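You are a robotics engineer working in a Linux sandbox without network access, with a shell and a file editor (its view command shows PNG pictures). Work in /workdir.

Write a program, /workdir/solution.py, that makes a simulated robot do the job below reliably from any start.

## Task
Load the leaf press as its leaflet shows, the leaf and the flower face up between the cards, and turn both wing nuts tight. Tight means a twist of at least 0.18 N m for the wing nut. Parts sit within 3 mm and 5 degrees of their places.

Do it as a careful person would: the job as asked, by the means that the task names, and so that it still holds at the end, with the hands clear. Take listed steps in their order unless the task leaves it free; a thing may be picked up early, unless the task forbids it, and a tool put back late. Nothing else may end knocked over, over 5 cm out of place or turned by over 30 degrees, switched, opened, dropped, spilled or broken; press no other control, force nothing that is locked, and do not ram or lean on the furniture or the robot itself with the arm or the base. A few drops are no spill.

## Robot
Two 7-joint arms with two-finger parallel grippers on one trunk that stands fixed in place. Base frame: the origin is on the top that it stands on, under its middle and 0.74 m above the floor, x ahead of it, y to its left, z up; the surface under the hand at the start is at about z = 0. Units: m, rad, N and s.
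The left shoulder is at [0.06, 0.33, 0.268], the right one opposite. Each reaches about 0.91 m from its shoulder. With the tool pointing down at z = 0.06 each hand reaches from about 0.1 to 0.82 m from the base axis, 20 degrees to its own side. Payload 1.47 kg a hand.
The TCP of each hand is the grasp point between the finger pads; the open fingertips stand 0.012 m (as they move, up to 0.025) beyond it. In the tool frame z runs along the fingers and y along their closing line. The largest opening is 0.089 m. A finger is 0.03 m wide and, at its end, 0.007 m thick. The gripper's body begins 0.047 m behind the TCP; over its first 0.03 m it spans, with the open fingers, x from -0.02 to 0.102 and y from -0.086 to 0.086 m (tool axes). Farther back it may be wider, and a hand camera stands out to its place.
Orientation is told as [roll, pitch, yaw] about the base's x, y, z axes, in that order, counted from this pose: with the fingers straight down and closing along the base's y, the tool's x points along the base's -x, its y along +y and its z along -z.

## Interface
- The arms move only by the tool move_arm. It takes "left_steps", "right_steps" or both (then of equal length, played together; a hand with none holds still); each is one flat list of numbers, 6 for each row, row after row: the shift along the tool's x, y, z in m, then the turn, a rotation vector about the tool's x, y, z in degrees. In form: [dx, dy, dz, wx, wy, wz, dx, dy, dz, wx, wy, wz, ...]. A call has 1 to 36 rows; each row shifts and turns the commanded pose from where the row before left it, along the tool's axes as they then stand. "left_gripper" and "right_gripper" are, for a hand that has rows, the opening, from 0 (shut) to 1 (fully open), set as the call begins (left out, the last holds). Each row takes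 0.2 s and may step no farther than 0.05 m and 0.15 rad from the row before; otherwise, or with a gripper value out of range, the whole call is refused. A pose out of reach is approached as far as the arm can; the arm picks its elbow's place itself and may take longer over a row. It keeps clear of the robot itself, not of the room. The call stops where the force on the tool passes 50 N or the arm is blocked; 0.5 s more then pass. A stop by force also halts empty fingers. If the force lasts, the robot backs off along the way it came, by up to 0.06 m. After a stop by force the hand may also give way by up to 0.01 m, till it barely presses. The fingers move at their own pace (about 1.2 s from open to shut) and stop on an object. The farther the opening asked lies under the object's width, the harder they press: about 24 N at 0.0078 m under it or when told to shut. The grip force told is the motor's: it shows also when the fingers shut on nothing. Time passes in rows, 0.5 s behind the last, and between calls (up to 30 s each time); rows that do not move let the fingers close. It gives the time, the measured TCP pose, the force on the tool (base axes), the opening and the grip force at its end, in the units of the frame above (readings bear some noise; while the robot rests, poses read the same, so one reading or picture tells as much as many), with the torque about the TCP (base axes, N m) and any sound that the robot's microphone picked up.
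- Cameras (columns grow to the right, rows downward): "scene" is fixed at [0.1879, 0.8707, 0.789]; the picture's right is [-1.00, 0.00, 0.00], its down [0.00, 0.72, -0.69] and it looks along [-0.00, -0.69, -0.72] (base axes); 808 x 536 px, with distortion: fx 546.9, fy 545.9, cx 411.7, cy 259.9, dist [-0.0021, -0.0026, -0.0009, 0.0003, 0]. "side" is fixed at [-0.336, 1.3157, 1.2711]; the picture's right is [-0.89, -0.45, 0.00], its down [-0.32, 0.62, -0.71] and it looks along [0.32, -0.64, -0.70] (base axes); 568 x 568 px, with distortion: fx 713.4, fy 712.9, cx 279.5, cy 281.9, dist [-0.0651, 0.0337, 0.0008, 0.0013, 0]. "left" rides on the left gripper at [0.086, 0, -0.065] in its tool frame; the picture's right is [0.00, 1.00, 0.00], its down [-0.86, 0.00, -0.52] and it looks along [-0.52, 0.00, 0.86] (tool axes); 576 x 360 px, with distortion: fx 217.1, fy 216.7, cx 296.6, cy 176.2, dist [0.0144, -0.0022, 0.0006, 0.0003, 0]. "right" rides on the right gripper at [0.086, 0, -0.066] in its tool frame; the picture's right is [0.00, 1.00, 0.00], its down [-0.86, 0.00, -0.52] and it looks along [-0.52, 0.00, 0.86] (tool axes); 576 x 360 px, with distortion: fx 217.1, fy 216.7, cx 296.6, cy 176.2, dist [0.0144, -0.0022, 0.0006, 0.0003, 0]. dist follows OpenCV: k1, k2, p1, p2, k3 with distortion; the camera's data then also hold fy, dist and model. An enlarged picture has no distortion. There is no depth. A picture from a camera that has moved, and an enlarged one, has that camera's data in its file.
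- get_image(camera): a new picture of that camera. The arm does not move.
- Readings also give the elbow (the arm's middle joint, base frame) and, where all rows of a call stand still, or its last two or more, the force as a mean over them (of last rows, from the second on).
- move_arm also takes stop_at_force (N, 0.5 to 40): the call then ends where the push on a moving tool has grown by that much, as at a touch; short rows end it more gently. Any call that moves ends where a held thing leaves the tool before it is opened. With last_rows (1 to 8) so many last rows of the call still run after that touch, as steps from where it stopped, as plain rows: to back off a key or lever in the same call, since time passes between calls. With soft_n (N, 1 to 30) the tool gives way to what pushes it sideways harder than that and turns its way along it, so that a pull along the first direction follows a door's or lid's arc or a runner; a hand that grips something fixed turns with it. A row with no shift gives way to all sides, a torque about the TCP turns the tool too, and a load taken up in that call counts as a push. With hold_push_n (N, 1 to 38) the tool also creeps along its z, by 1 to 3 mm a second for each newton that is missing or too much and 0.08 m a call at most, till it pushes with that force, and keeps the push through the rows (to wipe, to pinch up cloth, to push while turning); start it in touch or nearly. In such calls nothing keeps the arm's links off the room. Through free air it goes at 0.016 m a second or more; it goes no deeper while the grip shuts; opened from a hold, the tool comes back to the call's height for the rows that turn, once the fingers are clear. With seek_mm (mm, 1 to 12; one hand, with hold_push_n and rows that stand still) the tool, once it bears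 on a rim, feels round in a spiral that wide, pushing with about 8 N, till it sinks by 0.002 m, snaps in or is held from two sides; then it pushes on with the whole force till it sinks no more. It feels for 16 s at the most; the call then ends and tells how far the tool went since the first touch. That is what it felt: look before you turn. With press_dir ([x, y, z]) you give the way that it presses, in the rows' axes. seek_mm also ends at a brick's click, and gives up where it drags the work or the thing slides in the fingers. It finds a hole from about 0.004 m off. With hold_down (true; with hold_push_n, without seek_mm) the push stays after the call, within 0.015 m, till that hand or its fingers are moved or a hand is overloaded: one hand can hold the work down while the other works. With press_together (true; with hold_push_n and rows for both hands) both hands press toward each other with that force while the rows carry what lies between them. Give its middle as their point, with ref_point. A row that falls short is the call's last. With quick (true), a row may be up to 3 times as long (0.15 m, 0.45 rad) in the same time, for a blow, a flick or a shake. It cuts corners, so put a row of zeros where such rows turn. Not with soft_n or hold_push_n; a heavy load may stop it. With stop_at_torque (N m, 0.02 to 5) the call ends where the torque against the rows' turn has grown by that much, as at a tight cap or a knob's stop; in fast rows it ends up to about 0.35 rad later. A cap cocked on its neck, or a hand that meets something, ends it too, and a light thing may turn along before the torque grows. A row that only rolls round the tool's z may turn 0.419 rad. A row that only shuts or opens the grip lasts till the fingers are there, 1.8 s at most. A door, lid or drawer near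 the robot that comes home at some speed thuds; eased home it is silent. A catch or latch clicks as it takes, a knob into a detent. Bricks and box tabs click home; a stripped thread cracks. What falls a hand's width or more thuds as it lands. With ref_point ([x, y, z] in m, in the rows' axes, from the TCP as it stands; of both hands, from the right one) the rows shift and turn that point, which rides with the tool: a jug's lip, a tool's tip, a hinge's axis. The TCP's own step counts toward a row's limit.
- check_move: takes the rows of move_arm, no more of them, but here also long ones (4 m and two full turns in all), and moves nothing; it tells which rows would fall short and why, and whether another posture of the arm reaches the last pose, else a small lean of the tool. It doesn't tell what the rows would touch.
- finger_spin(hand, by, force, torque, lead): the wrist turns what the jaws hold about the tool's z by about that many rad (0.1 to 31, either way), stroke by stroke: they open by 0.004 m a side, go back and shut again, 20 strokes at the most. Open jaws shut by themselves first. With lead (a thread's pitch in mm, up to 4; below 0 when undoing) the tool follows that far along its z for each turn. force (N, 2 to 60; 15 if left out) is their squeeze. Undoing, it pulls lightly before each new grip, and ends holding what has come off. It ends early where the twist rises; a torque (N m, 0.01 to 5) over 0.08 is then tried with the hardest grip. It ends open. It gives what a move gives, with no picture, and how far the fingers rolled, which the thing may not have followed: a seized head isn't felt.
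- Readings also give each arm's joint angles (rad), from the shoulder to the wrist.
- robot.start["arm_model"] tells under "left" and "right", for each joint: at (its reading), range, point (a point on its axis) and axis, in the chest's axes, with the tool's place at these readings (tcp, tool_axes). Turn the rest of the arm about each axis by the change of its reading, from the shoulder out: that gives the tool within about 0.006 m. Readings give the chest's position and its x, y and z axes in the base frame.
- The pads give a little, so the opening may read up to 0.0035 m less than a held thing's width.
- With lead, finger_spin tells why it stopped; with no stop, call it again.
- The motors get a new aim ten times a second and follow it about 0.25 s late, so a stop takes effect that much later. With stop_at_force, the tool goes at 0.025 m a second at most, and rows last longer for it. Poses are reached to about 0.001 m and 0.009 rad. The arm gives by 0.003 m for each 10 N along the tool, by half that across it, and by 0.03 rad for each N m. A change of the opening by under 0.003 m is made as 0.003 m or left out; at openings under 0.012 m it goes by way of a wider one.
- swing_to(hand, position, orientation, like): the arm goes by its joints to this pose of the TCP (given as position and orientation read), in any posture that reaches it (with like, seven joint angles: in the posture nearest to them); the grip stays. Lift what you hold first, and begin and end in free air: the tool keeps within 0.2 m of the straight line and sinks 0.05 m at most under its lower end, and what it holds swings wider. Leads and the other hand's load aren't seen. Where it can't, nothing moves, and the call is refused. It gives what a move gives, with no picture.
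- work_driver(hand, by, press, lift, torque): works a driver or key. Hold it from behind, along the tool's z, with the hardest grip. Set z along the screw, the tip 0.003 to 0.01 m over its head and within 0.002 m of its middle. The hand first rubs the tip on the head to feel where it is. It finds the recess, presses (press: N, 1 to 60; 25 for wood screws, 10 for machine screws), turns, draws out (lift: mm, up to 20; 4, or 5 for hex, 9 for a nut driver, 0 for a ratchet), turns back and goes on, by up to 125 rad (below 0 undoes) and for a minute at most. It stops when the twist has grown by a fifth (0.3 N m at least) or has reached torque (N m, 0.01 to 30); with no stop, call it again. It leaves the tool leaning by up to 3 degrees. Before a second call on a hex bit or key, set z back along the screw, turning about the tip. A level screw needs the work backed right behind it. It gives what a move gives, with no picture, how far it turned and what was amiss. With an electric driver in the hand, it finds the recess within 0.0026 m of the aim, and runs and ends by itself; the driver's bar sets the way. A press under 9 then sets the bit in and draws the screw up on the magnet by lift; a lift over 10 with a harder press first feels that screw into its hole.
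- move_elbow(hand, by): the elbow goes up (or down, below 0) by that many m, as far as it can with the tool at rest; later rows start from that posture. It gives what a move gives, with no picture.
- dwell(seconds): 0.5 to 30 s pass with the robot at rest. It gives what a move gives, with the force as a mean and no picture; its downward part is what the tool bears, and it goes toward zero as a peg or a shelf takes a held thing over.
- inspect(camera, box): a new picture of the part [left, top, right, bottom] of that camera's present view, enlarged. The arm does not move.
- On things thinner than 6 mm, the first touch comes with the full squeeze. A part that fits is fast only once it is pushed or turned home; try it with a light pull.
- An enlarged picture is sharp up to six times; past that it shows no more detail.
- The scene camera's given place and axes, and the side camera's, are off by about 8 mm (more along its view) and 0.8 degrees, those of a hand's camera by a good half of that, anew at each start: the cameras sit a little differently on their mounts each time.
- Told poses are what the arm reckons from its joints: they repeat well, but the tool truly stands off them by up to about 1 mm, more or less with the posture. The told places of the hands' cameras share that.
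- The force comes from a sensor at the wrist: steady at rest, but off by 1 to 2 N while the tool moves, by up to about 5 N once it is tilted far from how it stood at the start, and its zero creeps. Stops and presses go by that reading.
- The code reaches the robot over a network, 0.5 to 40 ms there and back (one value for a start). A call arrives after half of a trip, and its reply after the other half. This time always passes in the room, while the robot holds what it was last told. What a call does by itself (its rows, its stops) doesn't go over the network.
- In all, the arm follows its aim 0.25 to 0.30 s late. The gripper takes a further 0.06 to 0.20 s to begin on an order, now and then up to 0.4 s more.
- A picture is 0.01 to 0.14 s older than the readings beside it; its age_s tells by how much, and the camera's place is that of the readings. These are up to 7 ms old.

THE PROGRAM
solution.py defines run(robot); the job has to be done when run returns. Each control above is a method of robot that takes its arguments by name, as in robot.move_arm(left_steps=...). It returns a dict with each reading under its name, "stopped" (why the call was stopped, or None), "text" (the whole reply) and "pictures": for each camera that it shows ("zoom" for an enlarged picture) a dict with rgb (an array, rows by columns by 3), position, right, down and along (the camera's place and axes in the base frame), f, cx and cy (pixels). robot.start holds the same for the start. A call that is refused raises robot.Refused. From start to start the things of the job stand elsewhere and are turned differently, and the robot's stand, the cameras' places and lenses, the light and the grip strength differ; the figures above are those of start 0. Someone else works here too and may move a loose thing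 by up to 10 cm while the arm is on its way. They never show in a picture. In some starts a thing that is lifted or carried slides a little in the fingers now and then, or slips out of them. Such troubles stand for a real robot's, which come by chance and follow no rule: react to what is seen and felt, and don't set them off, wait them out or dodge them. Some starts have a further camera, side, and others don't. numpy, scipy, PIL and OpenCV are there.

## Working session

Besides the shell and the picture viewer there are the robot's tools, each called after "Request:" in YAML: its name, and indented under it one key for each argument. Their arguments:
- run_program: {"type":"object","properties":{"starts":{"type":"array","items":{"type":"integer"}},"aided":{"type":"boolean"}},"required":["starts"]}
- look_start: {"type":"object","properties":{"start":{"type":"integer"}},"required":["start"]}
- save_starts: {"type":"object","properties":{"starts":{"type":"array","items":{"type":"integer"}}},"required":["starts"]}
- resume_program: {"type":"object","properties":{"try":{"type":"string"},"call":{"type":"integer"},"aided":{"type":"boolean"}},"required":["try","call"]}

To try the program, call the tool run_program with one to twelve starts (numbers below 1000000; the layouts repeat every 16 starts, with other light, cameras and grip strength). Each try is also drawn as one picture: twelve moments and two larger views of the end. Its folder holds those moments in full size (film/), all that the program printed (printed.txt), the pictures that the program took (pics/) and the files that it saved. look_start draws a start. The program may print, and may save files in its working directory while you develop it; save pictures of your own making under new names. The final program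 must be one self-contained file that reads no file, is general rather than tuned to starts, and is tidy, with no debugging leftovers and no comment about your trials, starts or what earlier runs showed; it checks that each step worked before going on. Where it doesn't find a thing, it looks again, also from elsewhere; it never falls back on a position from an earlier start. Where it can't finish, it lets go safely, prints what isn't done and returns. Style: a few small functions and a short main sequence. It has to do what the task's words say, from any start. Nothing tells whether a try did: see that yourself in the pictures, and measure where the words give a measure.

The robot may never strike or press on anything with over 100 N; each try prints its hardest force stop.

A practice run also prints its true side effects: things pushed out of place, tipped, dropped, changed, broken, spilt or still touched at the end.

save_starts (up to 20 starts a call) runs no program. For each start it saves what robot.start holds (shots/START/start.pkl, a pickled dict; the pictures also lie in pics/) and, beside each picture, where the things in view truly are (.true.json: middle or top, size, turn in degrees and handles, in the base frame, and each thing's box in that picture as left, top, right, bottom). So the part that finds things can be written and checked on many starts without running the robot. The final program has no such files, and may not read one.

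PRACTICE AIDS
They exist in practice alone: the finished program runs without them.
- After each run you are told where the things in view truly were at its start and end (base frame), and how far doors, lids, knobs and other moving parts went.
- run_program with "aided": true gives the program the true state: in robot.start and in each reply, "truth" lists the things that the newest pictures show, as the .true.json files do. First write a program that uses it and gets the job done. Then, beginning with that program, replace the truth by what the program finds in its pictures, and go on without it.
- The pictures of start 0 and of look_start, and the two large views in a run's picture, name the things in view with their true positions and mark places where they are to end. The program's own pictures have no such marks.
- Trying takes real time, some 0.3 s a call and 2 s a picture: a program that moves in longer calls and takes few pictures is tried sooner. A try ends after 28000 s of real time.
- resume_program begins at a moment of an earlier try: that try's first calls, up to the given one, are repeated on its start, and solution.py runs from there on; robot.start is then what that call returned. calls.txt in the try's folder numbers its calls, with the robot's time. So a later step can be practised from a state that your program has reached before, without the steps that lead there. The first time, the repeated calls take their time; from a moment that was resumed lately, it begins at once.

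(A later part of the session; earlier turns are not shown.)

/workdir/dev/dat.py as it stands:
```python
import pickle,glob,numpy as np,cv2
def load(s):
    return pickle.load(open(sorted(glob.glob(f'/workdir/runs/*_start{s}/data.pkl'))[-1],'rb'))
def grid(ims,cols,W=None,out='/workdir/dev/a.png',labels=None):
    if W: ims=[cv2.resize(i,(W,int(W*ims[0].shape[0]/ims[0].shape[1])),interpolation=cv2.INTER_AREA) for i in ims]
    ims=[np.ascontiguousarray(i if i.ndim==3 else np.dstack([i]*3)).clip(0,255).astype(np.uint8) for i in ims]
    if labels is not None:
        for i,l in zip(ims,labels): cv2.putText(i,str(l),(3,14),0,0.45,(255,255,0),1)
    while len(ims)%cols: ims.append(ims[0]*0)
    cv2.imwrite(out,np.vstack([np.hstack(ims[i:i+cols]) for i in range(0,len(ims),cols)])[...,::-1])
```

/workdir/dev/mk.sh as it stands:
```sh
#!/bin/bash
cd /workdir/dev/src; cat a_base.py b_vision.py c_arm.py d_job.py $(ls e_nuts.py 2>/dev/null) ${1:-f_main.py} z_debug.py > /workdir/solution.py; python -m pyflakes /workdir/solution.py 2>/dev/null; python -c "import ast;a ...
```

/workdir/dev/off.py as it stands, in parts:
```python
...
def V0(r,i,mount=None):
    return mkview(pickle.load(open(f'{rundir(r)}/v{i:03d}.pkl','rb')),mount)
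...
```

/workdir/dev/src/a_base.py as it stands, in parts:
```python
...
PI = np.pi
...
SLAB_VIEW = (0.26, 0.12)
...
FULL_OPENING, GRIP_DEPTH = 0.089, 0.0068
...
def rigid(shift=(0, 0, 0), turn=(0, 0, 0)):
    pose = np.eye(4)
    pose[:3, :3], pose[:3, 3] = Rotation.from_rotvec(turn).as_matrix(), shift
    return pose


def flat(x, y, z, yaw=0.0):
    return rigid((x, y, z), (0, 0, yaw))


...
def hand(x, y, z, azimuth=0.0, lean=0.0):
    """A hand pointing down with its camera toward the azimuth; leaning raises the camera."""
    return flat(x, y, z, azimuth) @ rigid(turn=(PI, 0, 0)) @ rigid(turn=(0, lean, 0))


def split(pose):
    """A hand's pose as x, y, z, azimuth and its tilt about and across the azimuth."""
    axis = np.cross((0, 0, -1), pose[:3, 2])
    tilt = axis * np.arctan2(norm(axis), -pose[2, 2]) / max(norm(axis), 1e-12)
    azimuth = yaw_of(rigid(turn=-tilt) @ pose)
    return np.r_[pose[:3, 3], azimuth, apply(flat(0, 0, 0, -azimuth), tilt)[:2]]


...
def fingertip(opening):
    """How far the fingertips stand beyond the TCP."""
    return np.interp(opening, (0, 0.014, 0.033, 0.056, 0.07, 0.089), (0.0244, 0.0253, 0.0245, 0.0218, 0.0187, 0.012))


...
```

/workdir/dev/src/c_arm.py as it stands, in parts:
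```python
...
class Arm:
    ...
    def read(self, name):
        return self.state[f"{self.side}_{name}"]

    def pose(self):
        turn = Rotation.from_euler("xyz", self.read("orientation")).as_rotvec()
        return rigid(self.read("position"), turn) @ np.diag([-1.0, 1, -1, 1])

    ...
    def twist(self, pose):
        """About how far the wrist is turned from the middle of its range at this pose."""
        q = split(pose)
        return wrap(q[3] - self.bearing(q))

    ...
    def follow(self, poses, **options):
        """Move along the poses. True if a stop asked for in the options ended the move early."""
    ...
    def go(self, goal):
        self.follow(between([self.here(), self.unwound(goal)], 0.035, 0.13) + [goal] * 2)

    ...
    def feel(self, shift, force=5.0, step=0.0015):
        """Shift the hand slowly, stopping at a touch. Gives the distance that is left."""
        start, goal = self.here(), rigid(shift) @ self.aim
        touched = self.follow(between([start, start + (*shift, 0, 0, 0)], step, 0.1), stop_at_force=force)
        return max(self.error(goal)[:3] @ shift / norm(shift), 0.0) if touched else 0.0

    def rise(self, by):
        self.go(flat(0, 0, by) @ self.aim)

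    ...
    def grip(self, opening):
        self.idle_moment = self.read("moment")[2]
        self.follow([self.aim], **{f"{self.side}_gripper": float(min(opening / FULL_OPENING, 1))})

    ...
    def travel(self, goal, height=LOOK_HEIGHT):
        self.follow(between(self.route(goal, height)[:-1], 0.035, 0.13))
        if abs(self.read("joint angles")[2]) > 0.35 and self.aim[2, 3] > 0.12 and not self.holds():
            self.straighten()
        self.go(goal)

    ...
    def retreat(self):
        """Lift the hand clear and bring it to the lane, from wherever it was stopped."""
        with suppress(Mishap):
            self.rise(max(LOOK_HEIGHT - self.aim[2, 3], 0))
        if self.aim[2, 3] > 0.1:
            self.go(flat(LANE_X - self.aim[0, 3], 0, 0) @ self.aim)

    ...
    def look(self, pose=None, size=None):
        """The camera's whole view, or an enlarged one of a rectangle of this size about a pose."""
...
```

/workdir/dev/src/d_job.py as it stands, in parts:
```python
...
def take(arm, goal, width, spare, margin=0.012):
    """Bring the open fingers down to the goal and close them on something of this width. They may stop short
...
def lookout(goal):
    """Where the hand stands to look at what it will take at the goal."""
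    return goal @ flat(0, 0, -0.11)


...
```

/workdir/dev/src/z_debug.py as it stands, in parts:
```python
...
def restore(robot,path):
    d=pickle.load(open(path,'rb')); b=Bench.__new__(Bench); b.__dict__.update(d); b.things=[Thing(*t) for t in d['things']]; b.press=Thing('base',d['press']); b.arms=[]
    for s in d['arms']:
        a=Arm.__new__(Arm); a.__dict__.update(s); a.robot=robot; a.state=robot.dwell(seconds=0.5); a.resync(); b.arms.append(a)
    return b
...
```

View /workdir/dev/a.png

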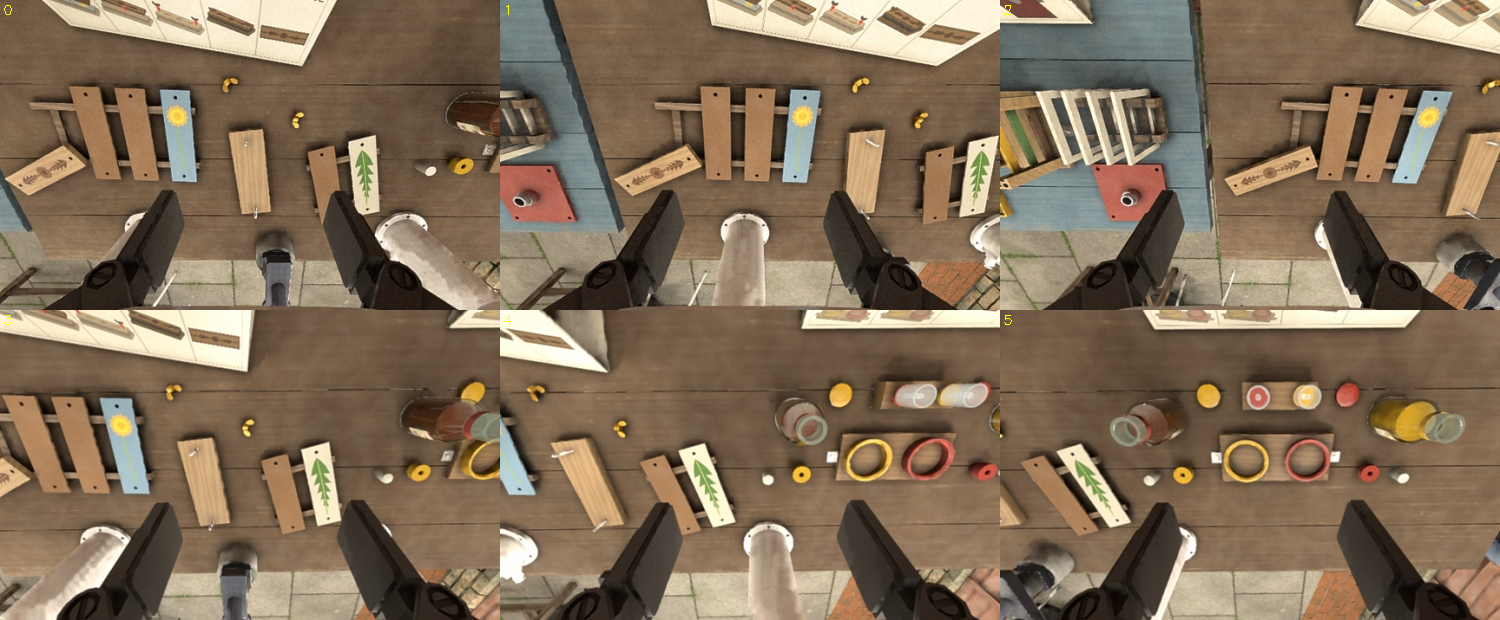

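```bash
cd /workdir; cat > dev/src/m_t.py <<'E'


CASES = {'031_start70': ('cp_0_0', (0.2907, 0.0181, 0.0145), 6.4, (0, -1), 23), '031_start69': ('cp_3_0', (0.2828, -0.1391, 0.0167), -35.8, (0, 1), 28),
         '030_start53': ('cp_4_0', (0.2881, -0.1532, 0.0195), -22.7, (0, 1), 36), '031_start67': ('cp_2_0', (0.2676, -0.0871, 0.016), 95.9, (1, 0), 25)}
def run(robot):
    name = open('/workdir/dev/case.txt').read().split()[0]
    cp, c, yaw, out, roll = CASES[name]
    bench = restore(robot, f'/workdir/runs/{name}/{cp}.pkl')
    for a in bench.arms: a.aim = a.pose(); a.parked = a.aim[2, 3] > 0.3; a.taken_from = None; a.table_tone = np.array([4.6, 0.4])
    arm = [a for a in bench.arms if not a.parked][0]
    arm.retreat()
    level = flat(*c, np.radians(yaw))
    mid = min([hand(*(np.array(c) + (0, 0, fingertip(0) + 0.005)), np.radians(yaw) + t) for t in (0, PI)], key=lambda p: abs(arm.twist(p)))
    def show(w, go=True):
        if go: arm.travel(lookout(mid)); arm.grip(FULL_OPENING)
        v = arm.look(level, SLAB_VIEW) if go else arm.look(); arm.follow([arm.aim])
        near = [t for t in arm.state['truth'] if norm(np.array(t['centre'][:2]) - c[:2]) < 0.12 and (t['name'] == 'press base' or t['size'][0] == 0.2 and t['tilt'] > 0 or norm(np.array(t['centre'][:2]) - c[:2]) < 0.05)]
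        print(w, [(t['name'][:5], t['centre'], t['yaw'], t['tilt']) for t in near])
        return near
    def state(w):
        near = show(w)
        base = [t for t in near if t['name'] == 'press base'][0]; s = [t for t in near if t['size'][0] == 0.2][0]
        p = flat(*s['centre'][:2], 0, np.radians(s['yaw']))
        off = p[:2, 0] @ (np.array(s['centre'][:2]) - base['centre'][:2])
        if off < 0: p = p @ flat(0, 0, 0, PI)
        return p, abs(off), np.radians(s['tilt'])
    p, off, roll = state('before')
    print('overhang', off - 0.005)
    if off < 0.04:
        up = -np.sign(p[:2, 1] @ out)
        touch = min([p @ hand(0, up * 0.005, c[2] + fingertip(0), t) for t in (0, PI)], key=lambda q: abs(arm.twist(q)))
        arm.grip(0); arm.go(flat(0, 0, 0.035) @ touch); arm.feel((0, 0, -0.05), 3)
        arm.follow([arm.aim] * 3, hold_push_n=5)
        arm.follow([rigid(u * (0.05 - off) * p[:3, 0]) @ arm.aim for u in np.linspace(0, 1, 25)], hold_push_n=5)
        arm.rise(0.06)
        p, off, roll = state('dragged')
    width = 0.056 * np.cos(roll) + 0.004 * np.sin(roll)
    goal = min([p @ hand(0.088, 0, fingertip(width), t) for t in (0, PI)], key=lambda q: abs(arm.twist(q)))
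    arm.travel(lookout(goal))
    try: take(arm, goal, width, 0.002, 0.016)
    except Mishap as m: print(m)
    print('width', width, arm.read('grip_width'), arm.read('gripper_force'))
    arm.look()
    arm.rise(0.05); show('lifted', False); print(arm.read('grip_width'), arm.read('gripper_force'))
    arm.follow([arm.aim] * 25); show('later', False); print(arm.read('grip_width'), arm.read('gripper_force'))
E
dev/mk.sh m_t.py
```

```text
(no output)
```

Request:
resume_program:
  try: "031_start70"
  call: 116
  aided: true

```text
start 70: the program ran to its end; ended at 240 s after 27 calls; force stops 0; side effects: press card3 is still touched; picture: runs/033_start70/film.png
truly, at the start (base frame, m): press base middle [0.233, 0.06, 0.027], turned -174.0 degrees; corrugated card middle [0.32, 0.296, 0.016], turned -2.0 degrees; leaf blotter middle [0.225, -0.197, 0.016], turned 15.0 degrees; corrugated card middle [0.323, 0.382, 0.016], turned -2.0 degrees; flower blotter middle [0.317, 0.21, 0.016], turned -2.0 degrees; corrugated card middle [0.202, -0.114, 0.016], turned 15.0 degrees; top board middle [0.243, 0.52, 0.017], turned -64.0 degrees; wing nut middle [0.428, 0.102, 0.007], turned -52.0 degrees; wing nut middle [0.359, -0.034, 0.007], turned -18.0 degrees; leaf press leaflet middle [0.588, 0.156, 0.133], turned -99.0 degrees; long slatted rest middle [0.322, 0.339, 0.007], turned -92.0 degrees; mesh screen middle [0.357, 0.761, 0.06], turned 0.0 degrees; mesh screen middle [0.357, 0.797, 0.06], turned 0.0 degrees; mesh screen middle [0.357, 0.833, 0.06], turned 0.0 degrees; short slatted rest middle [0.213, -0.156, 0.007], turned -75.0 degrees; screen stand middle [0.357, 0.815, 0.018], turned -90.0 degrees
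truly, at the end (base frame, m): press base middle [0.233, 0.06, 0.027], turned -174.0 degrees; corrugated card middle [0.32, 0.296, 0.016], turned -2.0 degrees; leaf blotter middle [0.225, -0.197, 0.016], turned 15.0 degrees; corrugated card middle [0.323, 0.382, 0.016], turned -2.0 degrees; flower blotter middle [0.317, 0.21, 0.016], turned -2.0 degrees; corrugated card middle [0.29, 0.019, 0.062], turned 6.0 degrees; top board middle [0.243, 0.52, 0.017], turned -64.0 degrees; wing nut middle [0.428, 0.102, 0.007], turned -52.0 degrees; wing nut middle [0.359, -0.034, 0.007], turned -18.0 degrees; leaf press leaflet middle [0.588, 0.156, 0.133], turned -99.0 degrees; short slatted rest middle [0.213, -0.156, 0.007], turned -75.0 degrees; mesh screen middle [0.357, 0.761, 0.06], turned 0.0 degrees; mesh screen middle [0.357, 0.797, 0.06], turned 0.0 degrees; mesh screen middle [0.357, 0.833, 0.06], turned 0.0 degrees; long slatted rest middle [0.322, 0.339, 0.007], turned -92.0 degrees; mesh screen middle [0.357, 0.869, 0.06], turned 0.0 degrees
before [('press', [0.233, 0.06, 0.027], -174.0, 0), ('corru', [0.29, 0.019, 0.013], 6.0, 24)]
overhang 0.04740208104201775
width 0.05278549220028885 0.0527 21.0
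lifted [('press', [0.233, 0.06, 0.027], -174.0, 0), ('corru', [0.29, 0.019, 0.062], 6.0, 24)]
0.0527 20.7
later [('press', [0.233, 0.06, 0.027], -174.0, 0), ('corru', [0.29, 0.019, 0.062], 6.0, 24)]
0.0527 20.6
```

```bash
cd /workdir; echo 030_start53 > dev/case.txt
```

```text
(no output)
```

Request:
resume_program:
  try: "030_start53"
  call: 347
  aided: true

```text
start 53: the program ran to its end; ended at 568 s after 23 calls; force stops 0; side effects: none; picture: runs/034_start53/film.png
truly, at the start (base frame, m): press base middle [0.192, -0.167, 0.027], turned 159.0 degrees; corrugated card middle [0.271, 0.104, 0.016], turned 2.0 degrees; leaf blotter middle [0.316, -0.414, 0.016], turned -16.0 degrees; corrugated card middle [0.267, 0.19, 0.016], turned 2.0 degrees; flower blotter middle [0.274, 0.018, 0.016], turned 2.0 degrees; corrugated card middle [0.339, -0.331, 0.016], turned -16.0 degrees; top board middle [0.302, 0.329, 0.016], turned -97.0 degrees; wing nut middle [0.352, -0.222, 0.007], turned 107.0 degrees; wing nut middle [0.412, -0.133, 0.007], turned 12.0 degrees; short slatted rest middle [0.328, -0.373, 0.007], turned -106.0 degrees; leaf press leaflet middle [0.598, -0.205, 0.133], turned -88.0 degrees; root brew flagon middle [0.377, -0.575, 0.068], turned -90.0 degrees; airlock bell middle [0.252, -0.525, 0.016], turned -90.0 degrees; yellow bung middle [0.262, -0.595, 0.014], turned -90.0 degrees; yellow airlock cap middle [0.417, -0.66, 0.006], turned -90.0 degrees; long slatted rest middle [0.269, 0.147, 0.007], turned -88.0 degrees
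truly, at the end (base frame, m): press base middle [0.193, -0.166, 0.027], turned 159.0 degrees; corrugated card middle [0.192, -0.166, 0.025], turned -22.0 degrees; leaf blotter middle [0.194, -0.166, 0.021], turned -21.0 degrees; corrugated card middle [0.285, -0.155, 0.02], turned -23.0 degrees; flower blotter middle [0.193, -0.166, 0.028], turned -21.0 degrees; corrugated card middle [0.193, -0.166, 0.018], turned -21.0 degrees; top board middle [0.302, 0.329, 0.016], turned -97.0 degrees; wing nut middle [0.351, -0.219, 0.007], turned 107.0 degrees; wing nut middle [0.412, -0.133, 0.007], turned 12.0 degrees; short slatted rest middle [0.328, -0.373, 0.007], turned -106.0 degrees; leaf press leaflet middle [0.598, -0.205, 0.133], turned -88.0 degrees; mesh screen middle [0.357, 0.561, 0.06], turned 0.0 degrees; long slatted rest middle [0.269, 0.147, 0.007], turned -88.0 degrees; screen stand middle [0.357, 0.615, 0.018], turned -90.0 degrees; airlock bell middle [0.252, -0.525, 0.016], turned -90.0 degrees; root brew flagon middle [0.377, -0.575, 0.068], turned -90.0 degrees
before [('press', [0.193, -0.166, 0.027], 159.0, 0), ('corru', [0.285, -0.155, 0.02], -23.0, 40)]
overhang 0.07538840410424247
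the fingers came down on something
width 0.045469639253408925 0.062 0.1
lifted [('press', [0.193, -0.166, 0.027], 159.0, 0), ('corru', [0.285, -0.155, 0.02], -23.0, 40)]
0.062 0.0
later [('press', [0.193, -0.166, 0.027], 159.0, 0), ('corru', [0.285, -0.155, 0.02], -23.0, 40)]
0.062 0.1
```

```bash
cd /workdir; echo 031_start69 > dev/case.txt
```

```text
(no output)
```

Request:
resume_program:
  try: "031_start69"
  call: 863
  aided: true

```text
start 69: the program ran to its end; ended at 1542 s after 23 calls; force stops 0; side effects: none; picture: runs/035_start69/film.png
truly, at the start (base frame, m): press base middle [0.192, -0.167, 0.027], turned 159.0 degrees; corrugated card middle [0.271, 0.104, 0.016], turned 2.0 degrees; leaf blotter middle [0.316, -0.414, 0.016], turned -16.0 degrees; corrugated card middle [0.267, 0.19, 0.016], turned 2.0 degrees; flower blotter middle [0.274, 0.018, 0.016], turned 2.0 degrees; corrugated card middle [0.339, -0.331, 0.016], turned -16.0 degrees; top board middle [0.302, 0.329, 0.016], turned -97.0 degrees; wing nut middle [0.352, -0.222, 0.007], turned 107.0 degrees; wing nut middle [0.412, -0.133, 0.007], turned 12.0 degrees; root brew flagon middle [0.377, -0.575, 0.068], turned -90.0 degrees; leaf press leaflet middle [0.598, -0.205, 0.133], turned -88.0 degrees; short slatted rest middle [0.328, -0.373, 0.007], turned -106.0 degrees; airlock bell middle [0.252, -0.525, 0.016], turned -90.0 degrees; yellow airlock cap middle [0.417, -0.66, 0.006], turned -90.0 degrees; long slatted rest middle [0.269, 0.147, 0.007], turned -88.0 degrees; red airlock middle [0.417, -0.752, 0.051], turned -90.0 degrees
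truly, at the end (base frame, m): press base middle [0.192, -0.167, 0.027], turned 158.0 degrees; corrugated card middle [0.192, -0.167, 0.025], turned -22.0 degrees; leaf blotter middle [0.192, -0.167, 0.022], turned -22.0 degrees; corrugated card middle [0.267, 0.19, 0.016], turned 2.0 degrees; flower blotter middle [0.282, -0.14, 0.015], turned -36.0 degrees; corrugated card middle [0.192, -0.168, 0.018], turned -22.0 degrees; top board middle [0.302, 0.329, 0.016], turned -97.0 degrees; wing nut middle [0.353, -0.223, 0.007], turned 106.0 degrees; wing nut middle [0.412, -0.133, 0.007], turned 12.0 degrees; short slatted rest middle [0.328, -0.373, 0.007], turned -106.0 degrees; leaf press leaflet middle [0.598, -0.205, 0.133], turned -88.0 degrees; airlock bell middle [0.252, -0.525, 0.016], turned -90.0 degrees; long slatted rest middle [0.269, 0.147, 0.007], turned -88.0 degrees; root brew flagon middle [0.377, -0.575, 0.068], turned -90.0 degrees; yellow bung middle [0.262, -0.595, 0.014], turned -90.0 degrees
before [('press', [0.192, -0.167, 0.027], 158.0, 0), ('flowe', [0.282, -0.14, 0.015], -36.0, 30)]
overhang 0.05194132768184847
the fingers came down on something
width 0.05049742261192857 0.0672 0.6
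lifted [('press', [0.192, -0.167, 0.027], 158.0, 0), ('flowe', [0.282, -0.14, 0.015], -36.0, 30)]
0.0669 0.1
later [('press', [0.192, -0.167, 0.027], 158.0, 0), ('flowe', [0.282, -0.14, 0.015], -36.0, 30)]
0.0669 0.1
```

```bash
cd /workdir; cat runs/034_start53/log.txt runs/035_start69/log.txt | cut -c1-200; python - <<'E'
import sys; sys.path.insert(0,'dev')
from off import *
grid([V0(r,i).rgb for r in ('033','034','035') for i in (0,1)],2,750)
E
```

```text
pic 0
 * 559.2 right [ 0.3671 -0.189   0.0349 -0.3996  0.001  -0.001 ] [0 0.4 1.4] elb 0.5619 stopped in row 16 (right hand): the force on the tool changed by as much as was asked; the commanded pose now li
pic 1
pic 2
pic 3
pic 0
 * 1533 right [ 0.3536 -0.1917  0.0308 -0.6296 -0.001  -0.005 ] [0.2 -1.5 2.6] elb 0.5629 stopped in row 17 (right hand): the force on the tool changed by as much as was asked; the commanded pose now 
pic 1
pic 2
pic 3
```

View /workdir/dev/a.png

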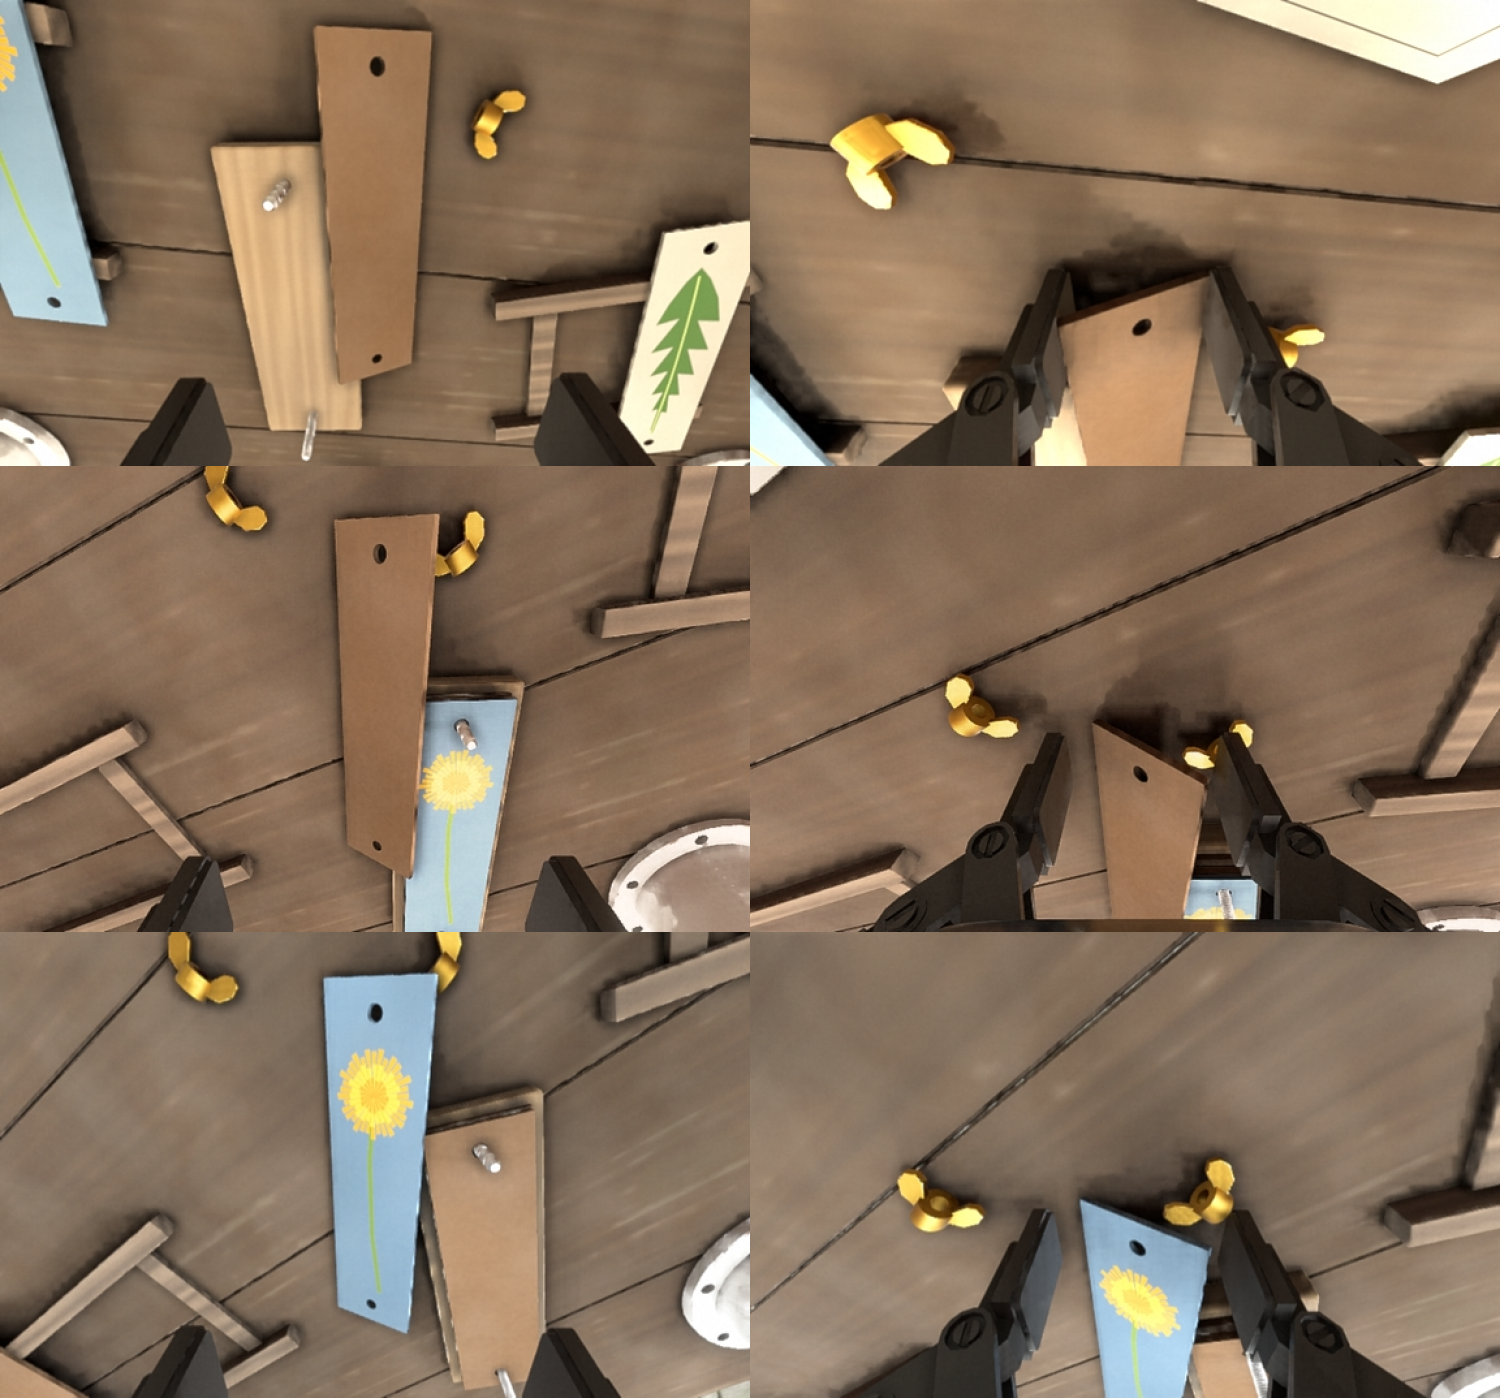

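```bash
cd /workdir; sed -i 's/hand(0.088, 0, fingertip(width), t)/hand(0.125 - off, 0, fingertip(width), t)/' dev/src/m_t.py; dev/mk.sh m_t.py; echo 030_start53 > dev/case.txt
```

```text
(no output)
```

Request:
resume_program:
  try: "030_start53"
  call: 347
  aided: true

```text
start 53: the program ran to its end; ended at 574 s after 26 calls; force stops 0; side effects: press card2 is still touched; picture: runs/036_start53/film.png
truly, at the start (base frame, m): press base middle [0.192, -0.167, 0.027], turned 159.0 degrees; corrugated card middle [0.271, 0.104, 0.016], turned 2.0 degrees; leaf blotter middle [0.316, -0.414, 0.016], turned -16.0 degrees; corrugated card middle [0.267, 0.19, 0.016], turned 2.0 degrees; flower blotter middle [0.274, 0.018, 0.016], turned 2.0 degrees; corrugated card middle [0.339, -0.331, 0.016], turned -16.0 degrees; top board middle [0.302, 0.329, 0.016], turned -97.0 degrees; wing nut middle [0.352, -0.222, 0.007], turned 107.0 degrees; wing nut middle [0.412, -0.133, 0.007], turned 12.0 degrees; short slatted rest middle [0.328, -0.373, 0.007], turned -106.0 degrees; leaf press leaflet middle [0.598, -0.205, 0.133], turned -88.0 degrees; root brew flagon middle [0.377, -0.575, 0.068], turned -90.0 degrees; airlock bell middle [0.252, -0.525, 0.016], turned -90.0 degrees; yellow bung middle [0.262, -0.595, 0.014], turned -90.0 degrees; yellow airlock cap middle [0.417, -0.66, 0.006], turned -90.0 degrees; long slatted rest middle [0.269, 0.147, 0.007], turned -88.0 degrees
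truly, at the end (base frame, m): press base middle [0.193, -0.166, 0.027], turned 159.0 degrees; corrugated card middle [0.192, -0.166, 0.025], turned -22.0 degrees; leaf blotter middle [0.194, -0.166, 0.021], turned -21.0 degrees; corrugated card middle [0.295, -0.146, 0.062], turned -27.0 degrees; flower blotter middle [0.193, -0.167, 0.028], turned -21.0 degrees; corrugated card middle [0.193, -0.166, 0.018], turned -21.0 degrees; top board middle [0.302, 0.329, 0.016], turned -97.0 degrees; wing nut middle [0.352, -0.222, 0.007], turned 107.0 degrees; wing nut middle [0.412, -0.133, 0.007], turned 12.0 degrees; short slatted rest middle [0.328, -0.373, 0.007], turned -106.0 degrees; leaf press leaflet middle [0.598, -0.205, 0.133], turned -88.0 degrees; mesh screen middle [0.357, 0.669, 0.06], turned 0.0 degrees; mesh screen middle [0.357, 0.633, 0.06], turned 0.0 degrees; mesh screen middle [0.357, 0.597, 0.06], turned 0.0 degrees; long slatted rest middle [0.269, 0.147, 0.007], turned -88.0 degrees; mesh screen middle [0.357, 0.561, 0.06], turned 0.0 degrees
before [('press', [0.193, -0.166, 0.027], 159.0, 0), ('corru', [0.295, -0.146, 0.013], -27.0, 24)]
overhang 0.07680285547242255
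width 0.05278549220028885 0.0525 16.5
lifted [('press', [0.193, -0.166, 0.027], 159.0, 0), ('corru', [0.295, -0.146, 0.062], -27.0, 24)]
0.0525 16.1
later [('press', [0.193, -0.166, 0.027], 159.0, 0), ('corru', [0.295, -0.146, 0.062], -27.0, 24)]
0.0525 16.1
```

```bash
cd /workdir; echo 031_start69 > dev/case.txt
```

```text
(no output)
```

Request:
resume_program:
  try: "031_start69"
  call: 863
  aided: true

```text
start 69: the program ran to its end; ended at 1548 s after 26 calls; force stops 0; side effects: none; picture: runs/037_start69/film.png
truly, at the start (base frame, m): press base middle [0.192, -0.167, 0.027], turned 159.0 degrees; corrugated card middle [0.271, 0.104, 0.016], turned 2.0 degrees; leaf blotter middle [0.316, -0.414, 0.016], turned -16.0 degrees; corrugated card middle [0.267, 0.19, 0.016], turned 2.0 degrees; flower blotter middle [0.274, 0.018, 0.016], turned 2.0 degrees; corrugated card middle [0.339, -0.331, 0.016], turned -16.0 degrees; top board middle [0.302, 0.329, 0.016], turned -97.0 degrees; wing nut middle [0.352, -0.222, 0.007], turned 107.0 degrees; wing nut middle [0.412, -0.133, 0.007], turned 12.0 degrees; root brew flagon middle [0.377, -0.575, 0.068], turned -90.0 degrees; leaf press leaflet middle [0.598, -0.205, 0.133], turned -88.0 degrees; short slatted rest middle [0.328, -0.373, 0.007], turned -106.0 degrees; airlock bell middle [0.252, -0.525, 0.016], turned -90.0 degrees; yellow airlock cap middle [0.417, -0.66, 0.006], turned -90.0 degrees; long slatted rest middle [0.269, 0.147, 0.007], turned -88.0 degrees; red airlock middle [0.417, -0.752, 0.051], turned -90.0 degrees
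truly, at the end (base frame, m): press base middle [0.192, -0.167, 0.027], turned 158.0 degrees; corrugated card middle [0.192, -0.168, 0.025], turned -22.0 degrees; leaf blotter middle [0.192, -0.167, 0.022], turned -22.0 degrees; corrugated card middle [0.267, 0.19, 0.016], turned 2.0 degrees; flower blotter middle [0.286, -0.138, 0.011], turned -32.0 degrees; corrugated card middle [0.192, -0.168, 0.018], turned -22.0 degrees; top board middle [0.302, 0.329, 0.016], turned -97.0 degrees; wing nut middle [0.352, -0.222, 0.007], turned 107.0 degrees; wing nut middle [0.412, -0.133, 0.007], turned 12.0 degrees; short slatted rest middle [0.328, -0.373, 0.007], turned -106.0 degrees; leaf press leaflet middle [0.598, -0.205, 0.133], turned -88.0 degrees; mesh screen middle [0.357, 0.669, 0.06], turned 0.0 degrees; mesh screen middle [0.357, 0.633, 0.06], turned 0.0 degrees; mesh screen middle [0.357, 0.597, 0.06], turned 0.0 degrees; mesh screen middle [0.357, 0.561, 0.06], turned 0.0 degrees; long slatted rest middle [0.269, 0.147, 0.007], turned -88.0 degrees
before [('press', [0.192, -0.167, 0.027], 158.0, 0), ('flowe', [0.282, -0.14, 0.015], -36.0, 30)]
overhang 0.05194132768184847
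the right arm stopped short: stopped in row 1 (right hand): the held thing left the tool; the commanded pose is now the measured one
width 0.05049742261192857 0.0419 2.0
lifted [('press', [0.192, -0.167, 0.027], 158.0, 0), ('flowe', [0.286, -0.138, 0.011], -32.0, 19)]
0.0448 0.0
later [('press', [0.192, -0.167, 0.027], 158.0, 0), ('flowe', [0.286, -0.138, 0.011], -32.0, 19)]
0.0448 0.0
```

```bash
cd /workdir; cat runs/036_start53/log.txt runs/037_start69/log.txt | cut -c1-200; tail -n 12 runs/037_start69/calls.txt | cut -c1-200; python - <<'E'
import sys; sys.path.insert(0,'dev')
from off import *
grid([V0(r,i).rgb for r in ('036','037') for i in (0,1)],2,750)
E
```

```text
pic 0
 * 561 right [ 0.3333 -0.1653  0.0189 -0.4726 -0.002   0.    ] [-0.7 -0.1 1.3] elb 0.5609 stopped in row 25 (right hand): the force on the tool changed by as much as was asked; the commanded pose now 
took 0.0525 16.5 0.003931 0.007208 [-0.2 1.7 2.5]
pic 1
pic 2
pic 3
pic 0
 * 1534 right [ 0.3382 -0.1798  0.0218 -0.6316 -0.     -0.001 ] [-0.2 0.5 2.8] elb 0.562 stopped in row 25 (right hand): the force on the tool changed by as much as was asked; the commanded pose now l
 * 1539 right [ 0.3389 -0.179   0.0257 -0.6286  0.007  -0.007 ] [1.1 0.9 4.5] elb 0.563 stopped in row 1 (right hand): the held thing left the tool; the commanded pose is now the measured one []
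pic 1
pic 2
pic 3
878 1529.0 s move_arm
879 1534.5 s move_arm
880 1535.7 s move_arm
881 1538.1 s move_arm
882 1539.1 s move_arm
883 1539.1 s inspect
884 1540.5 s move_arm
885 1540.5 s inspect
886 1541.3 s move_arm
887 1546.8 s move_arm
888 1546.9 s inspect
889 1547.7 s move_arm
```

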